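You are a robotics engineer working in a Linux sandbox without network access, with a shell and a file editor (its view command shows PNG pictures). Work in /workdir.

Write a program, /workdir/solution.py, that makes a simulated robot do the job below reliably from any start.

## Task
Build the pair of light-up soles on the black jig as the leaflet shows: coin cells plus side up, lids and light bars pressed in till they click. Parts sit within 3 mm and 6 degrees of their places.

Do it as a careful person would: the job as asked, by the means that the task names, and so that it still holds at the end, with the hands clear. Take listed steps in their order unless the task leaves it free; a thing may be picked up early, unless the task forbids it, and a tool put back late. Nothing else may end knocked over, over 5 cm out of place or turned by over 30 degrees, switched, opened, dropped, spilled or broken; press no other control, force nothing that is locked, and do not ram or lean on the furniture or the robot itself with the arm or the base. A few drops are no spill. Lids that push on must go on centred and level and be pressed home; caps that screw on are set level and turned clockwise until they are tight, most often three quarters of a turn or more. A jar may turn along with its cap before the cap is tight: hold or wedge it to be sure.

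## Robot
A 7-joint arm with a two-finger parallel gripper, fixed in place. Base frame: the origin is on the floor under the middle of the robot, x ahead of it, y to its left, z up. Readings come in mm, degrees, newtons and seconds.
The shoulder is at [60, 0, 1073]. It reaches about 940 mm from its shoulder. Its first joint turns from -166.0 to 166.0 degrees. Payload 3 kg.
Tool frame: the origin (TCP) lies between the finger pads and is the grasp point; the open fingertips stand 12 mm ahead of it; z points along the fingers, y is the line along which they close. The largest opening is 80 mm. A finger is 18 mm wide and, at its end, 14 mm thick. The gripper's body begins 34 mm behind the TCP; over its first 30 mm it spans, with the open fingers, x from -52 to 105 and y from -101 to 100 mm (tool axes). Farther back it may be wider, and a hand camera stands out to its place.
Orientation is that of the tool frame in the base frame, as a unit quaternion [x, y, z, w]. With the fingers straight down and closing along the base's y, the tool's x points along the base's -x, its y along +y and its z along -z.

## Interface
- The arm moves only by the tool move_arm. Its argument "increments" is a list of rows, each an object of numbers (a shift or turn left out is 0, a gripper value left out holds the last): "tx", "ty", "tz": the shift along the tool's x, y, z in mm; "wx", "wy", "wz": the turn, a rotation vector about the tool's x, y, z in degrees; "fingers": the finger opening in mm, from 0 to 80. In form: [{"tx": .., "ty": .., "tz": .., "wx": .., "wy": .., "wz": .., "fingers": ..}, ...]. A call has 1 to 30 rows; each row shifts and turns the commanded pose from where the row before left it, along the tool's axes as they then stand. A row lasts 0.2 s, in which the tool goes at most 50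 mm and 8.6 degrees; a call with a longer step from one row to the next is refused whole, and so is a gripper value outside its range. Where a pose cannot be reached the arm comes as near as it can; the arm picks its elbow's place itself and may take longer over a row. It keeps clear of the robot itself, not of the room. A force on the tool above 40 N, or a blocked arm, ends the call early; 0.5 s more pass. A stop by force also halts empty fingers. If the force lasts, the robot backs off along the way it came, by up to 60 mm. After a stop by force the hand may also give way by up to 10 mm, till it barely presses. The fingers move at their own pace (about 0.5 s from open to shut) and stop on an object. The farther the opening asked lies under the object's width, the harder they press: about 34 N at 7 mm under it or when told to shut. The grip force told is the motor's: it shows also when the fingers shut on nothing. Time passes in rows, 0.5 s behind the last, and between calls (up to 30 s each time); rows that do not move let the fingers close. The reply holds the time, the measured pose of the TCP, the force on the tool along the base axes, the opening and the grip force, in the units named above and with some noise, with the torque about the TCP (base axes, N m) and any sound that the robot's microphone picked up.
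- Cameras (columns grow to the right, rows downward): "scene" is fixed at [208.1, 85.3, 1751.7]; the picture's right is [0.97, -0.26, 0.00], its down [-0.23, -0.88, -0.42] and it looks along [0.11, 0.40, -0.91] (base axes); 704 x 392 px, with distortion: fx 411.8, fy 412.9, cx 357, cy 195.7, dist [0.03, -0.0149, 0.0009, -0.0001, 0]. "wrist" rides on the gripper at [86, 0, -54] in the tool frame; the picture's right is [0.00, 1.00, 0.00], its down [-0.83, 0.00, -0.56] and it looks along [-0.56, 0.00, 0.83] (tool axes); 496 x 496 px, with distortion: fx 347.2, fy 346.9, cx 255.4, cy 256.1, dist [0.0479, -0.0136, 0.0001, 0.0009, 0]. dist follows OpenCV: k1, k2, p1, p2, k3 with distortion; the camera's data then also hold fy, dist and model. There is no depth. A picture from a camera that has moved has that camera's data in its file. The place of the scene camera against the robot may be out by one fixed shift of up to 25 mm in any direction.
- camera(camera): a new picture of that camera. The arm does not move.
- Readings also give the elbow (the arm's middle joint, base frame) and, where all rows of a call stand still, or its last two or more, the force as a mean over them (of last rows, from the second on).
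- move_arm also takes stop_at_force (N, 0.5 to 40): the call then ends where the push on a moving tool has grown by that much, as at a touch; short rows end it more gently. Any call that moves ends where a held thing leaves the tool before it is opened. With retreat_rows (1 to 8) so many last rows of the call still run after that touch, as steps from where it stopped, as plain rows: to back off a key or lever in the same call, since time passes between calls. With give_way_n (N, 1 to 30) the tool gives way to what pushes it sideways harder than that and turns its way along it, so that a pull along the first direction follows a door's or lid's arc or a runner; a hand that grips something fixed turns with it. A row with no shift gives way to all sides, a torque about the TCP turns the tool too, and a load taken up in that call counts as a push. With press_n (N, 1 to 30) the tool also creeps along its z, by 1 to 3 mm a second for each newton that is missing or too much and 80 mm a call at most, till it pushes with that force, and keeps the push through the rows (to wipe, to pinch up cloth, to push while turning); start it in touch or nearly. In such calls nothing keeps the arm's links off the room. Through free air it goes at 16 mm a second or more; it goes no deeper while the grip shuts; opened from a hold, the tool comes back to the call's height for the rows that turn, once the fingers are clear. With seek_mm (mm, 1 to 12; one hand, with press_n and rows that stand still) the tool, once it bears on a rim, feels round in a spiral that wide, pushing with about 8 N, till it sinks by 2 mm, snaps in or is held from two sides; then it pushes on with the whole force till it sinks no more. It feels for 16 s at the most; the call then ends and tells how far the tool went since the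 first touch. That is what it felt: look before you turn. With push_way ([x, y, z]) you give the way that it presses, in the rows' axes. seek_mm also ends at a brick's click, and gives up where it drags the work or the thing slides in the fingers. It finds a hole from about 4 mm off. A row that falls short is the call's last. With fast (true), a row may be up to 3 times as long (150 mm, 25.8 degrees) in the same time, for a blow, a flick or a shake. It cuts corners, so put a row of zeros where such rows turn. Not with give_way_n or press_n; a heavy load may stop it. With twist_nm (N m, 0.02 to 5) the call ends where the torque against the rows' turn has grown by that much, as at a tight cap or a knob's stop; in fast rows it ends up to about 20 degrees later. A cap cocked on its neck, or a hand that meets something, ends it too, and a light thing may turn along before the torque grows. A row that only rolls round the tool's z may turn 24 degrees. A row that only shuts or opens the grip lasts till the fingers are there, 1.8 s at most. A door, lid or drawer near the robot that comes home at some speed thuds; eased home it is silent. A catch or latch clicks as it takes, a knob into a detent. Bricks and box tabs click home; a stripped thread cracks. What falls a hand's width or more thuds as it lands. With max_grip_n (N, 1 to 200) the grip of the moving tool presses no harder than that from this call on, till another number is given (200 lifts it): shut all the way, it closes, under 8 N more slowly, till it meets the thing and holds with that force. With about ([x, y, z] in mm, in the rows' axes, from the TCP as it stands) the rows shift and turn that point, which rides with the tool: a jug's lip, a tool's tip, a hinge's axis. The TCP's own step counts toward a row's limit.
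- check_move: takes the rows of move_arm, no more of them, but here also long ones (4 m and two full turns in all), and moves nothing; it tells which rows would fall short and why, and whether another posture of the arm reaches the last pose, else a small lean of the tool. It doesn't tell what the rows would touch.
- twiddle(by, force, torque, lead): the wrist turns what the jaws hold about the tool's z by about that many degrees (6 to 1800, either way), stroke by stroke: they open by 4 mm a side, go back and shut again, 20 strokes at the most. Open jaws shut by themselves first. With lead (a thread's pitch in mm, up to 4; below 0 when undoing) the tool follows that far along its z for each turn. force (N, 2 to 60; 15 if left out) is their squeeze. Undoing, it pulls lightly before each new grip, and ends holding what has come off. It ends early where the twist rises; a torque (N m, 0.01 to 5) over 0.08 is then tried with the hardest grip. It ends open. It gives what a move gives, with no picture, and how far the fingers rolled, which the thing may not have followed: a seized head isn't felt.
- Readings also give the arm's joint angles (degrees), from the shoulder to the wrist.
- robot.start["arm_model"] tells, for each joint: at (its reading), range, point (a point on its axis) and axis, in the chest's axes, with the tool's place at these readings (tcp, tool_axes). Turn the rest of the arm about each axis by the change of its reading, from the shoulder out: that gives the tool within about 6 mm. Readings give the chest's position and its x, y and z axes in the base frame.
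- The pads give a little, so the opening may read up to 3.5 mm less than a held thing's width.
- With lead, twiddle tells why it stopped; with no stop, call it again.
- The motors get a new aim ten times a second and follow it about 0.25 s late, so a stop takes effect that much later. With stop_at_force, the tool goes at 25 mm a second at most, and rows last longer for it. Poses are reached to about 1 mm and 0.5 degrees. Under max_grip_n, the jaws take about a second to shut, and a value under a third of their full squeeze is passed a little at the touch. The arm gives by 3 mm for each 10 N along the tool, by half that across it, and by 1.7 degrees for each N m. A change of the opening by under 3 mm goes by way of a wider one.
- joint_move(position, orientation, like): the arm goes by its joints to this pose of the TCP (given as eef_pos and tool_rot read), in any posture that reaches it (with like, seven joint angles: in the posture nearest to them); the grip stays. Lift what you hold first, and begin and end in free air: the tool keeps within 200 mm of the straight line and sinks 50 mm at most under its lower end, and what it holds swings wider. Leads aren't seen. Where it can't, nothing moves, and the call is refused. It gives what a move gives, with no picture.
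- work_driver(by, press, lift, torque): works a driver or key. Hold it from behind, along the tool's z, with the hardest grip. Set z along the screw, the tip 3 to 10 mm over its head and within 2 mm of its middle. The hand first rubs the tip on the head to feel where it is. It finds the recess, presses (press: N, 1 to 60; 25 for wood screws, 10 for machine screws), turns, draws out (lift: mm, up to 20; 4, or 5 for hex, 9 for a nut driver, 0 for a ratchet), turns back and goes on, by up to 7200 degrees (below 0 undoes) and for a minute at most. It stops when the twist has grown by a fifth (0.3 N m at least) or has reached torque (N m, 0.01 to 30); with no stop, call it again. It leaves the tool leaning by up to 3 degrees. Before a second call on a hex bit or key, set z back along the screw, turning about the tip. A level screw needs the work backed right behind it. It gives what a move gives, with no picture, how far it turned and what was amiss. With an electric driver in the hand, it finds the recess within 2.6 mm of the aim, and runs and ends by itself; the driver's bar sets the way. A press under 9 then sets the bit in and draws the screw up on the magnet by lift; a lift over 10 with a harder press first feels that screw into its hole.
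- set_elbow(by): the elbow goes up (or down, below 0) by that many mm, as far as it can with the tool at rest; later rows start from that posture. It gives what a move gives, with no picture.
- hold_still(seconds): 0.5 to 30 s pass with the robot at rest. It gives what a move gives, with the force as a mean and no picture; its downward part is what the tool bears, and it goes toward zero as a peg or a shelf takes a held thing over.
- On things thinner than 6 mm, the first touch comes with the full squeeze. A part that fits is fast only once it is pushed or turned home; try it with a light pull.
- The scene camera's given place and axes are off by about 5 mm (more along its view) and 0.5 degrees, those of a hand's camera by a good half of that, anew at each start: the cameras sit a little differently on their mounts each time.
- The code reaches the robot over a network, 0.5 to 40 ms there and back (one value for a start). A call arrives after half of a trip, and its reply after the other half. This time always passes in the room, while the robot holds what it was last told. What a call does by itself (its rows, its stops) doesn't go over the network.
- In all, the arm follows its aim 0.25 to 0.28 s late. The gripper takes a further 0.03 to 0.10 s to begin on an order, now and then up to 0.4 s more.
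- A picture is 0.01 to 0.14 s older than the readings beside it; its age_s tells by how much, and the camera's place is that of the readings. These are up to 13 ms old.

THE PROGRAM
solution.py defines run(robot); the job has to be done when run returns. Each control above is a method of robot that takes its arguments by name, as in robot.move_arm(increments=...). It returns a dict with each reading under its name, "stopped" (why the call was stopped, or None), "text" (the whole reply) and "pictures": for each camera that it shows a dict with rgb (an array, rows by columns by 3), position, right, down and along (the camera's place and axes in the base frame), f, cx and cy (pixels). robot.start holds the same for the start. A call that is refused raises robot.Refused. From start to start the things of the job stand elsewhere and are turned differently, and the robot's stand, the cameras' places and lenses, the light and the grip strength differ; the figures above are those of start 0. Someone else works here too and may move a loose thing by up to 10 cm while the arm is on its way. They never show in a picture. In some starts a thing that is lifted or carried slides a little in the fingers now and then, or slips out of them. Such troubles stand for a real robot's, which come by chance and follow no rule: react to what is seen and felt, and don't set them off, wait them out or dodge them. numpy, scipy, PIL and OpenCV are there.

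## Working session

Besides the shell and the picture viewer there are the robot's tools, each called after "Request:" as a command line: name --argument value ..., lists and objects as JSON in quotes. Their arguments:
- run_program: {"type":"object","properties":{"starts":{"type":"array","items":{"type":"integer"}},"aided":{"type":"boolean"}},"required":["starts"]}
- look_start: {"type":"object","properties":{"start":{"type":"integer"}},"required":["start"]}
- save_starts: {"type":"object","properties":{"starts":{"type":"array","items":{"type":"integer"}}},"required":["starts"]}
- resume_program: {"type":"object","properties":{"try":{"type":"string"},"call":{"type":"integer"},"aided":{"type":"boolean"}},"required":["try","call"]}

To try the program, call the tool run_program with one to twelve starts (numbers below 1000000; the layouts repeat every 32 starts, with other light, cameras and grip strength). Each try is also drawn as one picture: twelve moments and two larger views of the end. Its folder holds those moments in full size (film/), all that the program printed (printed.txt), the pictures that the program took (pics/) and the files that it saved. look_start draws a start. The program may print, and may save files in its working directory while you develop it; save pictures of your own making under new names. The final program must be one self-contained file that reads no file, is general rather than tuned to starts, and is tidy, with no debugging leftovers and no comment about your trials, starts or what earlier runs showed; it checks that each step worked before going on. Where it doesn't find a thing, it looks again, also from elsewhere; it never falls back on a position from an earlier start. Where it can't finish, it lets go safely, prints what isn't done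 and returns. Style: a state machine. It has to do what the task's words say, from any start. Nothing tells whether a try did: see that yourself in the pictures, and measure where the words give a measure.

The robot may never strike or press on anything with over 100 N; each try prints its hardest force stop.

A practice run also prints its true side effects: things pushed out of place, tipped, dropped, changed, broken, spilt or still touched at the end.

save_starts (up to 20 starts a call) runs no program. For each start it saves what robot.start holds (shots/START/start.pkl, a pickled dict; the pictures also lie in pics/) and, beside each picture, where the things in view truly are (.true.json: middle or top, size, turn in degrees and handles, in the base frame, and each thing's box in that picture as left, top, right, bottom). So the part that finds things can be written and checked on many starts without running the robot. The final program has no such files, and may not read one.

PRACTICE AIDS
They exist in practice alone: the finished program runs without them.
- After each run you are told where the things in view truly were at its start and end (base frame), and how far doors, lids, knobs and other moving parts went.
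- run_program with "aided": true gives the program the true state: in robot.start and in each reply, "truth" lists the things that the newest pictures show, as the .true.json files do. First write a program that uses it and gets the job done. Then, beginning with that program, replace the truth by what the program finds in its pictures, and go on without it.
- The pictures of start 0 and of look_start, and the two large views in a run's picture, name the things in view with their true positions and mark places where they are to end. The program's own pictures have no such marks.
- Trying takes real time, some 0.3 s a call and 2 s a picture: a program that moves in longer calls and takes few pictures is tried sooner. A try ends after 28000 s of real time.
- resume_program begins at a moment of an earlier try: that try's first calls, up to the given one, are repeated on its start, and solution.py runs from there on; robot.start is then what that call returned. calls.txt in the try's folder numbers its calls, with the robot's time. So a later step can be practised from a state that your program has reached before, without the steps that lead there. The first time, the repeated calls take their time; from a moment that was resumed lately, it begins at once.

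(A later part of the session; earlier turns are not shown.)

View /workdir/pics/m178.png

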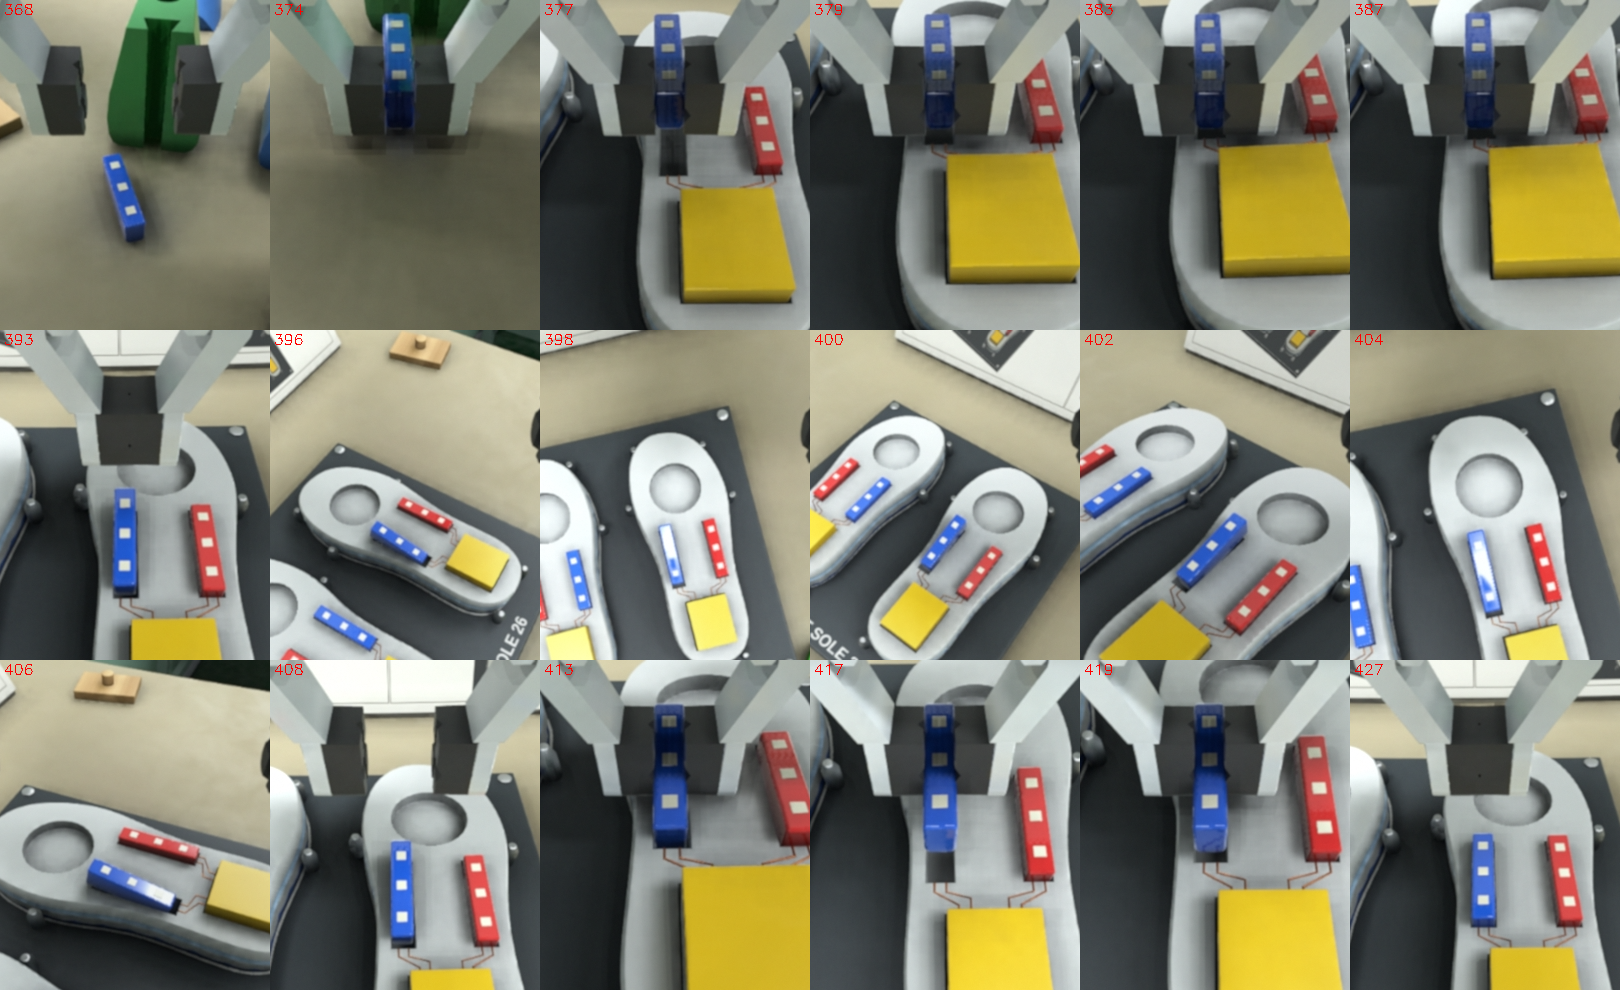

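View /workdir/runs/049_start180/film.png

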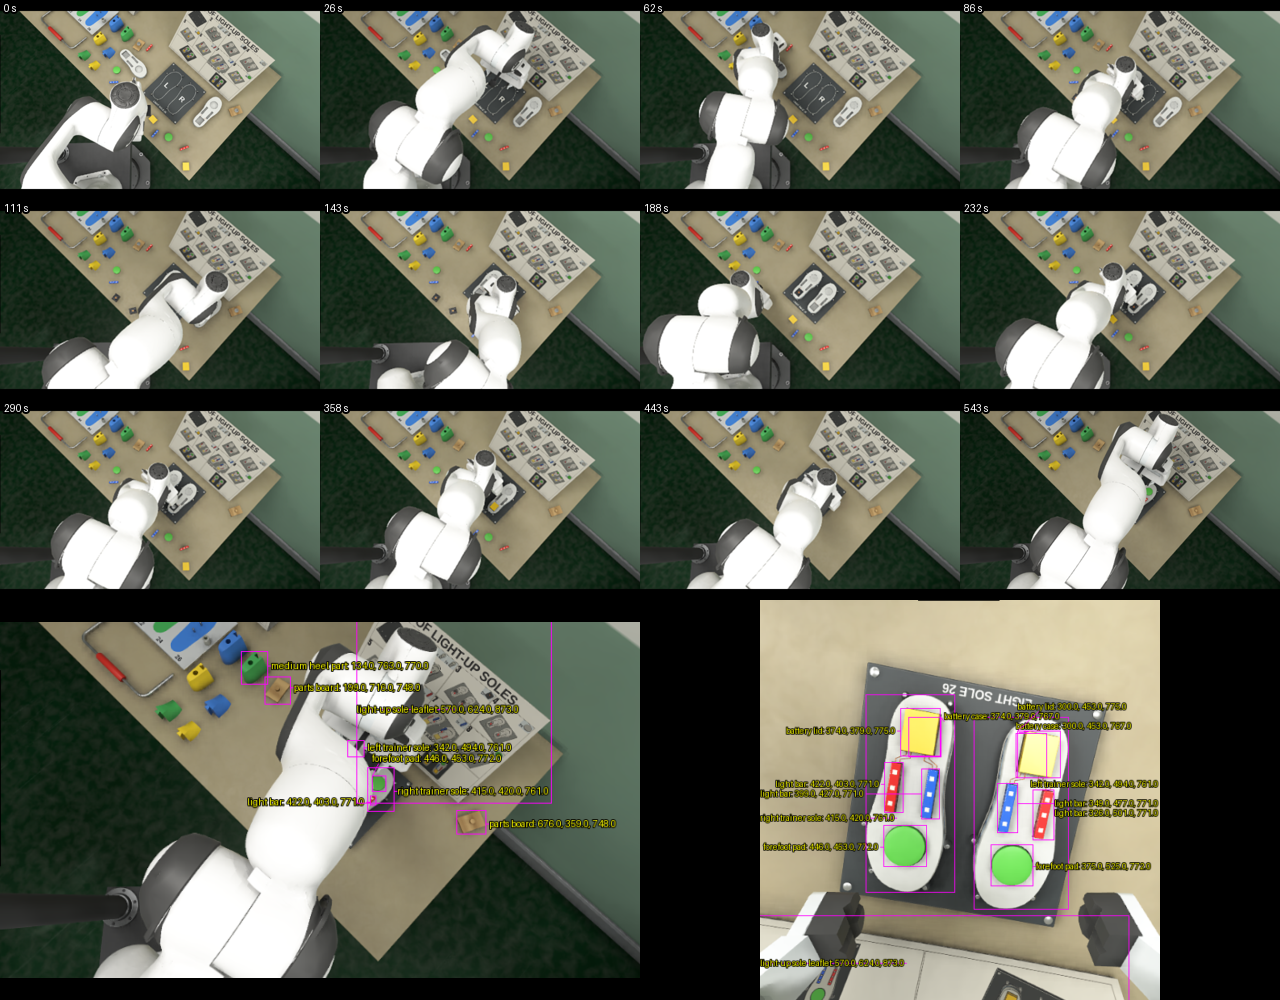

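Request:
run_program --starts '[184,185,186,187,188,189,190,191]'

```text
start 184: the program ran to its end; ended at 499 s after 419 calls; force stops 0; side effects: none; picture: runs/050_start184/film.png
truly, at the start (base frame, mm): left trainer sole middle [301.0, 570.0, 751.0], turned -39.0 degrees; battery case middle [402.0, 209.0, 748.0], turned -134.0 degrees; coin cell middle [268.0, 701.0, 759.0], turned -39.0 degrees; forefoot pad middle [174.0, 603.0, 746.0], turned -20.0 degrees; right trainer sole middle [609.0, 361.0, 751.0], turned -54.0 degrees; battery case middle [280.0, 374.0, 748.0], turned -110.0 degrees; coin cell middle [655.0, 275.0, 759.0], turned -55.0 degrees; forefoot pad middle [447.0, 164.0, 746.0], turned 113.0 degrees; light bar middle [364.0, 304.0, 746.0], turned 171.0 degrees; light bar middle [384.0, 662.0, 746.0], turned -158.0 degrees; light bar middle [517.0, 239.0, 746.0], turned 38.0 degrees; light bar middle [441.0, 263.0, 746.0], turned 27.0 degrees; battery lid middle [559.0, 162.0, 744.0], turned 137.0 degrees; parts board middle [268.0, 701.0, 748.0], turned -39.0 degrees; light-up sole leaflet middle [679.0, 632.0, 873.0], turned -53.0 degrees; parts board middle [655.0, 275.0, 748.0], turned -55.0 degrees
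truly, at the end (base frame, mm): left trainer sole middle [413.0, 494.0, 761.0], turned -45.0 degrees; battery case middle [446.0, 379.0, 767.0], turned 135.0 degrees; forefoot pad middle [447.0, 525.0, 772.0], turned -91.0 degrees; right trainer sole middle [486.0, 421.0, 761.0], turned -45.0 degrees; battery case middle [372.0, 453.0, 767.0], turned 135.0 degrees; forefoot pad middle [517.0, 453.0, 772.0], turned 119.0 degrees; light bar middle [397.0, 501.0, 771.0], turned 136.0 degrees; light bar middle [420.0, 478.0, 771.0], turned 136.0 degrees; battery lid middle [372.0, 453.0, 775.0], turned -45.0 degrees; light bar middle [494.0, 404.0, 771.0], turned -46.0 degrees; light bar middle [470.0, 428.0, 771.0], turned -45.0 degrees; battery lid middle [446.0, 379.0, 775.0], turned 135.0 degrees; light-up sole leaflet middle [679.0, 632.0, 873.0], turned -53.0 degrees; parts board middle [655.0, 275.0, 748.0], turned -55.0 degrees; parts board middle [268.0, 701.0, 748.0], turned -39.0 degrees; medium heel part middle [205.0, 763.0, 770.0], turned -42.0 degrees
left sole: the hand met something on its way down
Both soles are built.

start 185: the program ran to its end; ended at 512 s after 419 calls; force stops 0; side effects: none; picture: runs/050_start185/film.png
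truly, at the start (base frame, mm): left trainer sole middle [327.0, 657.0, 751.0], turned -40.0 degrees; battery case middle [183.0, 640.0, 748.0], turned -52.0 degrees; coin cell middle [257.0, 746.0, 759.0], turned -30.0 degrees; forefoot pad middle [106.0, 585.0, 746.0], turned 39.0 degrees; right trainer sole middle [648.0, 449.0, 751.0], turned -42.0 degrees; battery case middle [382.0, 320.0, 748.0], turned 150.0 degrees; coin cell middle [718.0, 394.0, 759.0], turned -63.0 degrees; forefoot pad middle [483.0, 222.0, 746.0], turned 2.0 degrees; light bar middle [232.0, 572.0, 746.0], turned 48.0 degrees; light bar middle [315.0, 427.0, 746.0], turned 79.0 degrees; battery lid middle [219.0, 482.0, 744.0], turned -129.0 degrees; light bar middle [437.0, 349.0, 746.0], turned 67.0 degrees; light bar middle [618.0, 318.0, 746.0], turned 149.0 degrees; battery lid middle [428.0, 281.0, 744.0], turned -6.0 degrees; small top block middle [43.0, 674.0, 757.0], turned -42.0 degrees
truly, at the end (base frame, mm): left trainer sole middle [414.0, 565.0, 761.0], turned -45.0 degrees; battery case middle [445.0, 449.0, 767.0], turned -44.0 degrees; forefoot pad middle [446.0, 596.0, 772.0], turned -21.0 degrees; right trainer sole middle [486.0, 491.0, 761.0], turned -44.0 degrees; battery case middle [373.0, 524.0, 767.0], turned 135.0 degrees; forefoot pad middle [517.0, 524.0, 772.0], turned 1.0 degrees; light bar middle [397.0, 572.0, 771.0], turned -45.0 degrees; light bar middle [421.0, 548.0, 771.0], turned -44.0 degrees; battery lid middle [373.0, 524.0, 775.0], turned 135.0 degrees; light bar middle [494.0, 474.0, 771.0], turned -44.0 degrees; light bar middle [470.0, 497.0, 771.0], turned 136.0 degrees; battery lid middle [445.0, 449.0, 775.0], turned -44.0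 degrees; light-up sole leaflet middle [573.0, 779.0, 873.0], turned -54.0 degrees; parts board middle [257.0, 746.0, 748.0], turned -30.0 degrees; parts board middle [718.0, 394.0, 748.0], turned -63.0 degrees; medium heel part middle [205.0, 834.0, 770.0], turned -42.0 degrees
red light bar in the right sole: it is not where it was
Both soles are built.

start 186: the program ran to its end; ended at 548 s after 434 calls; force stops 0; side effects: none; picture: runs/050_start186/film.png
truly, at the start (base frame, mm): left trainer sole middle [687.0, 277.0, 751.0], turned -86.0 degrees; battery case middle [491.0, 228.0, 748.0], turned -162.0 degrees; coin cell middle [729.0, 406.0, 759.0], turned -97.0 degrees; forefoot pad middle [605.0, 426.0, 746.0], turned 14.0 degrees; right trainer sole middle [698.0, -85.0, 751.0], turned -85.0 degrees; battery case middle [539.0, 12.0, 748.0], turned -175.0 degrees; coin cell middle [661.0, -174.0, 759.0], turned -103.0 degrees; forefoot pad middle [504.0, -80.0, 746.0], turned 150.0 degrees; light bar middle [560.0, 318.0, 746.0], turned -178.0 degrees; light bar middle [483.0, 68.0, 746.0], turned 165.0 degrees; battery lid middle [536.0, 401.0, 744.0], turned -22.0 degrees; light bar middle [492.0, 152.0, 746.0], turned 56.0 degrees; light bar middle [550.0, 145.0, 746.0], turned 162.0 degrees; battery lid middle [587.0, -178.0, 744.0], turned -65.0 degrees; small top block middle [506.0, 496.0, 757.0], turned -87.0 degrees; large top block middle [605.0, 496.0, 759.0], turned -88.0 degrees
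truly, at the end (base frame, mm): left trainer sole middle [692.0, 157.0, 761.0], turned -90.0 degrees; battery case middle [633.0, 157.0, 767.0], turned 90.0 degrees; forefoot pad middle [737.0, 156.0, 772.0], turned -65.0 degrees; right trainer sole middle [691.0, 54.0, 761.0], turned -90.0 degrees; battery case middle [633.0, 54.0, 767.0], turned 89.0 degrees; forefoot pad middle [736.0, 55.0, 772.0], turned 148.0 degrees; light bar middle [685.0, 174.0, 771.0], turned 91.0 degrees; light bar middle [685.0, 70.0, 771.0], turned 90.0 degrees; battery lid middle [633.0, 157.0, 775.0], turned -89.0 degrees; light bar middle [685.0, 37.0, 771.0], turned 89.0 degrees; light bar middle [685.0, 141.0, 771.0], turned 90.0 degrees; battery lid middle [633.0, 54.0, 775.0], turned -90.0 degrees; light-up sole leaflet middle [969.0, 108.0, 873.0], turned -86.0 degrees; parts board middle [661.0, -174.0, 748.0], turned -103.0 degrees; parts board middle [729.0, 406.0, 748.0], turned -97.0 degrees; medium heel part middle [735.0, 495.0, 770.0], turned -87.0 degrees
left sole: it is not where it was
Both soles are built.

start 187: the program ran to its end; ended at 461 s after 385 calls; force stops 0; side effects: none; picture: runs/050_start187/film.png
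truly, at the start (base frame, mm): left trainer sole middle [246.0, 575.0, 751.0], turned -30.0 degrees; battery case middle [272.0, 347.0, 748.0], turned 36.0 degrees; coin cell middle [226.0, 726.0, 759.0], turned -62.0 degrees; forefoot pad middle [139.0, 477.0, 746.0], turned -133.0 degrees; right trainer sole middle [607.0, 428.0, 751.0], turned -41.0 degrees; battery case middle [497.0, 275.0, 748.0], turned -135.0 degrees; coin cell middle [652.0, 344.0, 759.0], turned -51.0 degrees; forefoot pad middle [589.0, 276.0, 746.0], turned -156.0 degrees; light bar middle [305.0, 689.0, 746.0], turned -144.0 degrees; light bar middle [233.0, 407.0, 746.0], turned 90.0 degrees; battery lid middle [357.0, 350.0, 744.0], turned -42.0 degrees; light bar middle [441.0, 266.0, 746.0], turned -119.0 degrees; light bar middle [431.0, 208.0, 746.0], turned 84.0 degrees; battery lid middle [518.0, 184.0, 744.0], turned -97.0 degrees; small top block middle [8.0, 638.0, 757.0], turned -42.0 degrees; large top block middle [77.0, 708.0, 759.0], turned -43.0 degrees
truly, at the end (base frame, mm): left trainer sole middle [378.0, 529.0, 761.0], turned -45.0 degrees; battery case middle [337.0, 488.0, 767.0], turned -45.0 degrees; forefoot pad middle [411.0, 560.0, 772.0], turned 178.0 degrees; right trainer sole middle [451.0, 456.0, 761.0], turned -45.0 degrees; battery case middle [409.0, 415.0, 767.0], turned 135.0 degrees; forefoot pad middle [482.0, 488.0, 772.0], turned -166.0 degrees; light bar middle [362.0, 536.0, 771.0], turned 135.0 degrees; light bar middle [385.0, 513.0, 771.0], turned 135.0 degrees; battery lid middle [337.0, 488.0, 775.0], turned -45.0 degrees; light bar middle [458.0, 440.0, 771.0], turned -45.0 degrees; light bar middle [435.0, 463.0, 771.0],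 turned 135.0 degrees; battery lid middle [409.0, 415.0, 775.0], turned -45.0 degrees; light-up sole leaflet middle [508.0, 775.0, 873.0], turned -53.0 degrees; parts board middle [226.0, 726.0, 748.0], turned -62.0 degrees; medium heel part middle [170.0, 799.0, 770.0], turned -42.0 degrees; large top block middle [77.0, 708.0, 759.0], turned -43.0 degrees
Both soles are built.

start 188: the program ran to its end; ended at 541 s after 447 calls; force stops 0; side effects: none; picture: runs/050_start188/film.png
truly, at the start (base frame, mm): left trainer sole middle [267.0, 740.0, 751.0], turned -46.0 degrees; battery case middle [403.0, 385.0, 748.0], turned -120.0 degrees; coin cell middle [225.0, 809.0, 759.0], turned -36.0 degrees; forefoot pad middle [203.0, 555.0, 746.0], turned -38.0 degrees; right trainer sole middle [522.0, 473.0, 751.0], turned -44.0 degrees; battery case middle [298.0, 408.0, 748.0], turned -34.0 degrees; coin cell middle [636.0, 447.0, 759.0], turned -33.0 degrees; forefoot pad middle [541.0, 370.0, 746.0], turned -144.0 degrees; light bar middle [193.0, 623.0, 746.0], turned -93.0 degrees; light bar middle [85.0, 710.0, 746.0], turned -54.0 degrees; battery lid middle [240.0, 437.0, 744.0], turned 140.0 degrees; light bar middle [433.0, 245.0, 746.0], turned 87.0 degrees; light bar middle [467.0, 320.0, 746.0], turned -36.0 degrees; battery lid middle [359.0, 353.0, 744.0], turned -113.0 degrees; parts board middle [636.0, 447.0, 748.0], turned -33.0 degrees
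truly, at the end (base frame, mm): left trainer sole middle [343.0, 636.0, 761.0], turned -45.0 degrees; battery case middle [375.0, 521.0, 767.0], turned 135.0 degrees; forefoot pad middle [376.0, 667.0, 772.0], turned -79.0 degrees; right trainer sole middle [416.0, 562.0, 761.0], turned -45.0 degrees; forefoot pad middle [447.0, 596.0, 772.0], turned -159.0 degrees; light bar middle [326.0, 643.0, 771.0], turned 135.0 degrees; light bar middle [350.0, 619.0, 771.0], turned -45.0 degrees; battery lid middle [302.0, 594.0, 775.0], turned 135.0 degrees; light bar middle [423.0, 546.0, 771.0], turned 135.0 degrees; light bar middle [399.0, 569.0, 771.0], turned -45.0 degrees; battery lid middle [375.0, 521.0, 775.0], turned 135.0 degrees; light-up sole leaflet middle [504.0, 800.0, 873.0], turned -47.0 degrees; parts board middle [225.0, 809.0, 748.0], turned -36.0 degrees; parts board middle [636.0, 447.0, 748.0], turned -33.0 degrees; medium heel part middle [134.0, 905.0, 770.0], turned -42.0 degrees; large top block middle [42.0, 814.0, 759.0], turned -43.0 degrees
battery case in the right sole: the fingers did not get it
Both soles are built.

start 189: the program ran to its end; ended at 494 s after 407 calls; force stops 0; side effects: none; picture: runs/050_start189/film.png
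truly, at the start (base frame, mm): left trainer sole middle [156.0, 650.0, 751.0], turned -48.0 degrees; battery case middle [177.0, 407.0, 748.0], turned -36.0 degrees; coin cell middle [126.0, 743.0, 759.0], turned -49.0 degrees; forefoot pad middle [-2.0, 580.0, 746.0], turned -35.0 degrees; right trainer sole middle [455.0, 395.0, 751.0], turned -46.0 degrees; battery case middle [212.0, 348.0, 748.0], turned 117.0 degrees; coin cell middle [561.0, 372.0, 759.0], turned -34.0 degrees; forefoot pad middle [453.0, 280.0, 746.0], turned 115.0 degrees; light bar middle [45.0, 537.0, 746.0], turned -157.0 degrees; light bar middle [47.0, 670.0, 746.0], turned 83.0 degrees; battery lid middle [144.0, 487.0, 744.0], turned -64.0 degrees; light bar middle [279.0, 280.0, 746.0], turned -123.0 degrees; light bar middle [363.0, 179.0, 746.0], turned -24.0 degrees; battery lid middle [348.0, 231.0, 744.0], turned -50.0 degrees; parts board middle [126.0, 743.0, 748.0], turned -49.0 degrees; light-up sole leaflet middle [442.0, 794.0, 873.0], turned -40.0 degrees
truly, at the end (base frame, mm): left trainer sole middle [272.0, 564.0, 761.0], turned -45.0 degrees; battery case middle [231.0, 523.0, 767.0], turned -45.0 degrees; forefoot pad middle [305.0, 596.0, 772.0], turned -112.0 degrees; right trainer sole middle [345.0, 491.0, 761.0], turned -45.0 degrees; battery case middle [304.0, 450.0, 767.0], turned 135.0 degrees; forefoot pad middle [376.0, 525.0, 772.0], turned 106.0 degrees; light bar middle [256.0, 571.0, 771.0], turned 136.0 degrees; light bar middle [279.0, 548.0, 771.0], turned -44.0 degrees; battery lid middle [231.0, 523.0, 775.0], turned -45.0 degrees; light bar middle [353.0, 475.0, 771.0], turned 135.0 degrees; light bar middle [329.0, 498.0, 771.0],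 turned -44.0 degrees; battery lid middle [304.0, 450.0, 775.0], turned -45.0 degrees; light-up sole leaflet middle [442.0, 794.0, 873.0], turned -40.0 degrees; parts board middle [126.0, 743.0, 748.0], turned -49.0 degrees; parts board middle [561.0, 372.0, 748.0], turned -34.0 degrees; medium heel part middle [63.0, 834.0, 770.0], turned -42.0 degrees
right sole: the hand met something on its way down
Both soles are built.

start 190: the program ran to its end; ended at 523 s after 430 calls; force stops 0; side effects: none; picture: runs/050_start190/film.png
truly, at the start (base frame, mm): left trainer sole middle [316.0, 591.0, 751.0], turned -39.0 degrees; battery case middle [332.0, 315.0, 748.0], turned -111.0 degrees; coin cell middle [295.0, 705.0, 759.0], turned -73.0 degrees; forefoot pad middle [244.0, 431.0, 746.0], turned 65.0 degrees; right trainer sole middle [588.0, 342.0, 751.0], turned -49.0 degrees; battery case middle [143.0, 497.0, 748.0], turned 130.0 degrees; coin cell middle [694.0, 322.0, 759.0], turned -33.0 degrees; forefoot pad middle [615.0, 232.0, 746.0], turned -36.0 degrees; light bar middle [311.0, 390.0, 746.0], turned 41.0 degrees; light bar middle [352.0, 246.0, 746.0], turned -167.0 degrees; light bar middle [302.0, 282.0, 746.0], turned -126.0 degrees; light bar middle [253.0, 336.0, 746.0], turned 173.0 degrees; battery lid middle [436.0, 194.0, 744.0], turned 88.0 degrees; large top block middle [113.0, 673.0, 759.0], turned -43.0 degrees
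truly, at the end (base frame, mm): left trainer sole middle [414.0, 493.0, 761.0], turned -45.0 degrees; forefoot pad middle [447.0, 525.0, 772.0], turned 16.0 degrees; right trainer sole middle [487.0, 421.0, 761.0], turned -46.0 degrees; battery case middle [445.0, 380.0, 767.0], turned 135.0 degrees; forefoot pad middle [518.0, 453.0, 772.0], turned -32.0 degrees; light bar middle [397.0, 500.0, 771.0], turned -44.0 degrees; light bar middle [470.0, 428.0, 771.0], turned 134.0 degrees; battery lid middle [445.0, 380.0, 775.0], turned 135.0 degrees; light bar middle [493.0, 404.0, 771.0], turned 134.0 degrees; light bar middle [421.0, 477.0, 771.0], turned 135.0 degrees; battery lid middle [373.0, 452.0, 775.0], turned 135.0 degrees; light-up sole leaflet middle [656.0, 629.0, 873.0], turned -47.0 degrees; parts board middle [694.0, 322.0, 748.0], turned -33.0 degrees; medium heel part middle [205.0, 763.0, 770.0], turned -42.0 degrees; large top block middle [113.0, 673.0, 759.0], turned -43.0 degrees
Both soles are built.

start 191: the program ran to its end; ended at 484 s after 407 calls; force stops 0; side effects: none; picture: runs/050_start191/film.png
truly, at the start (base frame, mm): left trainer sole middle [202.0, 674.0, 751.0], turned -37.0 degrees; battery case middle [71.0, 614.0, 748.0], turned -48.0 degrees; coin cell middle [136.0, 778.0, 759.0], turned -35.0 degrees; forefoot pad middle [78.0, 715.0, 746.0], turned 67.0 degrees; right trainer sole middle [468.0, 420.0, 751.0], turned -45.0 degrees; battery case middle [14.0, 518.0, 748.0], turned -112.0 degrees; coin cell middle [557.0, 385.0, 759.0], turned -28.0 degrees; forefoot pad middle [375.0, 290.0, 746.0], turned -123.0 degrees; light bar middle [-17.0, 615.0, 746.0], turned 114.0 degrees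; light bar middle [173.0, 396.0, 746.0], turned -121.0 degrees; battery lid middle [91.0, 511.0, 744.0], turned -57.0 degrees; light bar middle [276.0, 244.0, 746.0], turned 176.0 degrees; light bar middle [150.0, 454.0, 746.0], turned 112.0 degrees; battery lid middle [271.0, 323.0, 744.0], turned -162.0 degrees; parts board middle [557.0, 385.0, 748.0], turned -28.0 degrees; light-up sole leaflet middle [487.0, 723.0, 873.0], turned -41.0 degrees
truly, at the end (base frame, mm): left trainer sole middle [273.0, 565.0, 761.0], turned -44.0 degrees; battery case middle [232.0, 523.0, 767.0], turned -45.0 degrees; forefoot pad middle [306.0, 597.0, 772.0], turned -13.0 degrees; right trainer sole middle [345.0, 492.0, 761.0], turned -46.0 degrees; battery case middle [303.0, 452.0, 767.0], turned 133.0 degrees; forefoot pad middle [377.0, 524.0, 772.0], turned -137.0 degrees; light bar middle [256.0, 571.0, 771.0], turned -44.0 degrees; light bar middle [329.0, 499.0, 771.0], turned 133.0 degrees; battery lid middle [232.0, 523.0, 775.0], turned -44.0 degrees; light bar middle [352.0, 475.0, 771.0], turned 134.0 degrees; light bar middle [280.0, 548.0, 771.0], turned 136.0 degrees; battery lid middle [303.0, 452.0, 775.0], turned 134.0 degrees; light-up sole leaflet middle [487.0, 723.0, 873.0], turned -41.0 degrees; parts board middle [557.0, 385.0, 748.0], turned -28.0 degrees; parts board middle [136.0, 778.0, 748.0], turned -35.0 degrees; medium heel part middle [63.0, 834.0, 770.0], turned -42.0 degrees
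Both soles are built.
```

```bash
cd /workdir; python - <<'E'
import glob,cv2,numpy as np
rows=[]
for d in ('runs/050_start184','runs/050_start189'):
    L=[l.split() for l in open(d+'/calls.txt')]
    s=''.join('c' if l[3]=='camera' else 'm' if l[3]=='move_arm' else 'X' for l in L)
    print(s[:130])
    cams=[i for i,c in enumerate(s) if c=='c']
    P=sorted(int(f.split('/')[-1].split('_')[0]) for f in glob.glob(d+'/pics/*_wrist.png'))[1:]
    k=s.index('mmmcmcmcmcmcmc',30)+3; j=cams.index(k)
    print([' '.join(l[:2]) for l in L[cams[j-1]-1:k+1]])
    ims=[]
    for n in (P[j-1],P[j+4],P[j+6],P[j+7]):
        im=cv2.imread(f'{d}/pics/{n:03d}_wrist.png')[::-1,::-1].copy(); cv2.putText(im,str(n),(3,14),0,.5,(0,0,255)); ims.append(im)
    rows.append(np.hstack(ims))
cv2.imwrite('pics/m184.png',cv2.resize(np.vstack(rows),None,fx=.85,fy=.85))
E
```

```text
mmmcmcmcmcmcmcmcmcmcmcmcmcmcmcmcmcmcmmmmcmcmcmcmcmcmcmmmmcmmcmcmmmmmmmmmmmcmmmmmcmmmmmcmmcmcmmmmmmmmmmmmmmmmmcmmmmmcmmmmcmmcmcmmmm
['35 57.7', '36 57.7', '37 59.3', '38 61.0', '39 62.1', '40 63.9', '41 63.9']
mmmcmcmcmcmcmcmcmcmcmcmcmcmcmcmcmcmcmmmmcmmcmcmmmmmmcmmmmmcmmmmcmcmcmcmcmcmcmmmmcmmcmcmmmmmmmcmmmmmcmmmmcmmcmcmmmmmmmmcmmmmmcmmmmc
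['58 85.7', '59 85.7', '60 87.3', '61 89.0', '62 90.1', '63 92.3', '64 92.3']
```

View /workdir/pics/m184.png

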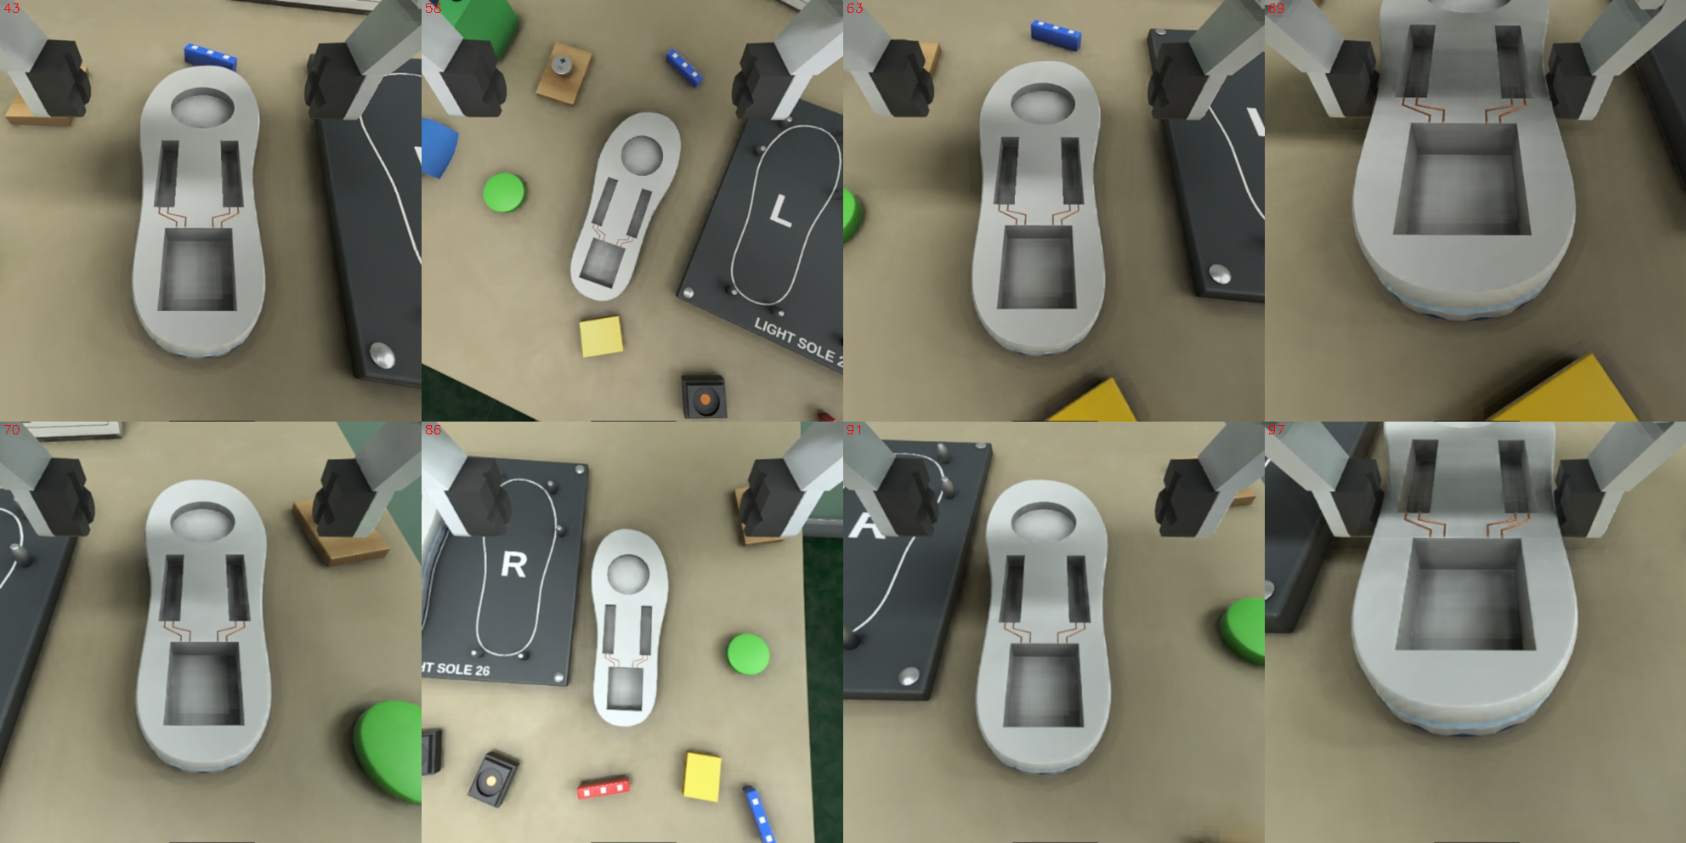

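```bash
cd /workdir && python - <<'E'
import glob,cv2,numpy as np
ims=[]
for d in sorted(glob.glob('runs/049_*')+glob.glob('runs/050_*')):
    n=max(int(f.split('/')[-1].split('_')[0]) for f in glob.glob(d+'/pics/*_wrist.png'))
    im=cv2.imread(f'{d}/pics/{n:03d}_wrist.png')[::-1,::-1][60:420,60:420].copy(); cv2.putText(im,d[-3:],(3,16),0,.6,(0,0,255),2); ims.append(im)
cv2.imwrite('pics/ends050.png',np.vstack([np.hstack(ims[i:i+4]) for i in range(0,16,4)]))
E
cmp solution.py final049.py && cmp solution.py runs/050_start191/solution.py && echo same; python dev/lint.py | tail -1; awk 'length>120' solution.py | wc -l; grep -nE "open\(|pickle|imwrite|imread|truth|note\(|TODO|\bstart [0-9]|\brun [0-9]" solution.py; grep -n "^import\|^from" solution.py; head -22 solution.py; cat runs/049_*/printed.txt runs/050_*/printed.txt | sed 's/.*: //' | sort | uniq -c
```

```text
same
undefined [] 2038 lines
0
7:from copy import copy
8:from functools import lru_cache
10:import cv2
11:import numpy as np
12:from scipy.interpolate import CubicSpline
13:from scipy.ndimage import gaussian_filter1d
14:from scipy.optimize import least_squares
15:from scipy.spatial.transform import Rotation
"""Builds the pair of light-up soles on the jig, in the order of the leaflet.

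The hand camera finds the jig, is calibrated on its print, and then finds the parts and maps what else stands
on the table. Each part is looked at, picked, carried, lowered into its place, looked at again and pressed home.
A part that has been moved or has slipped is sought and taken anew. The state machine is the class Job.
"""
from copy import copy
from functools import lru_cache

import cv2
import numpy as np
from scipy.interpolate import CubicSpline
from scipy.ndimage import gaussian_filter1d
from scipy.optimize import least_squares
from scipy.spatial.transform import Rotation

# ---------------------------------------------------------------- geometry
# Lengths are in mm, angles in degrees; a pose is a 4 x 4 matrix.

UP = np.array([0.0, 0.0, 1.0])


     16 Both soles are built.
      4 it is not where it was
      1 it lies beside its place
      2 it slipped from the fingers
      1 the fingers did not get it
      2 the hand met something on its way down
```

View /workdir/pics/ends050.png

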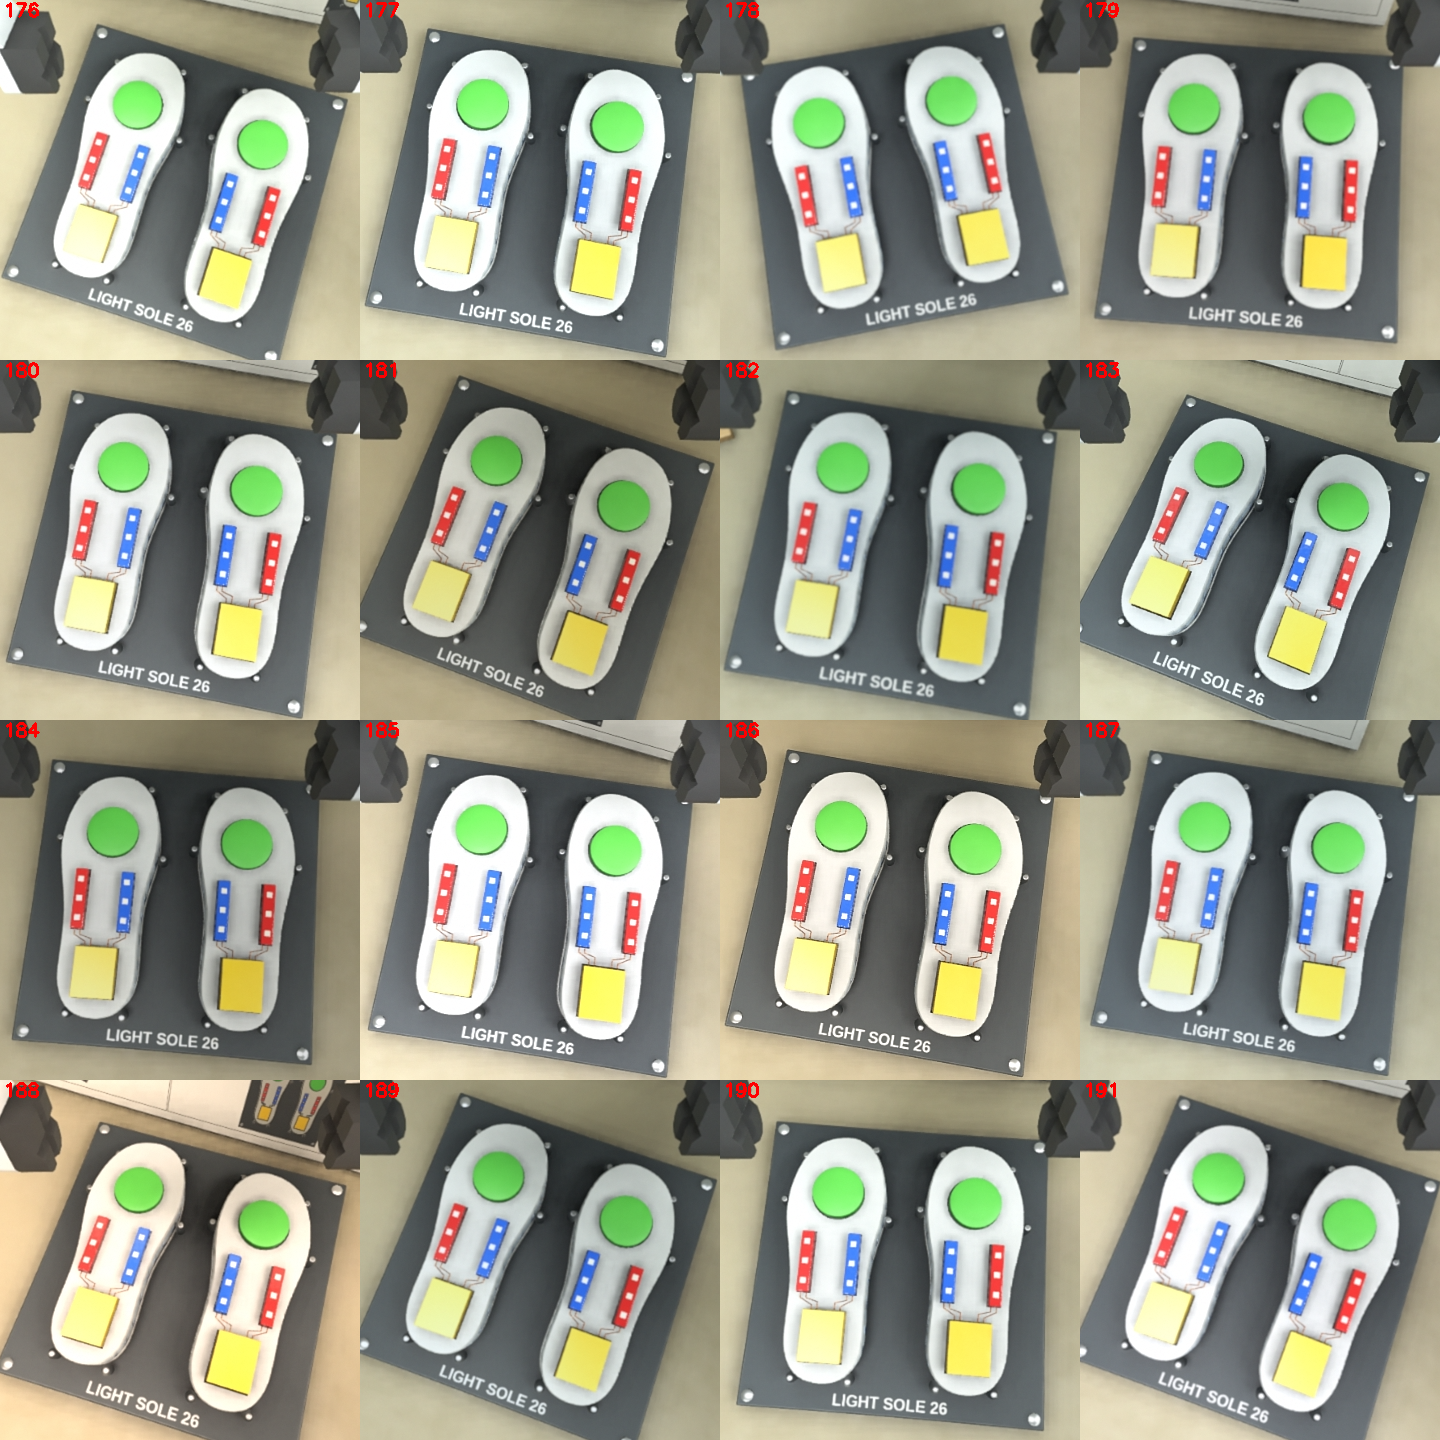

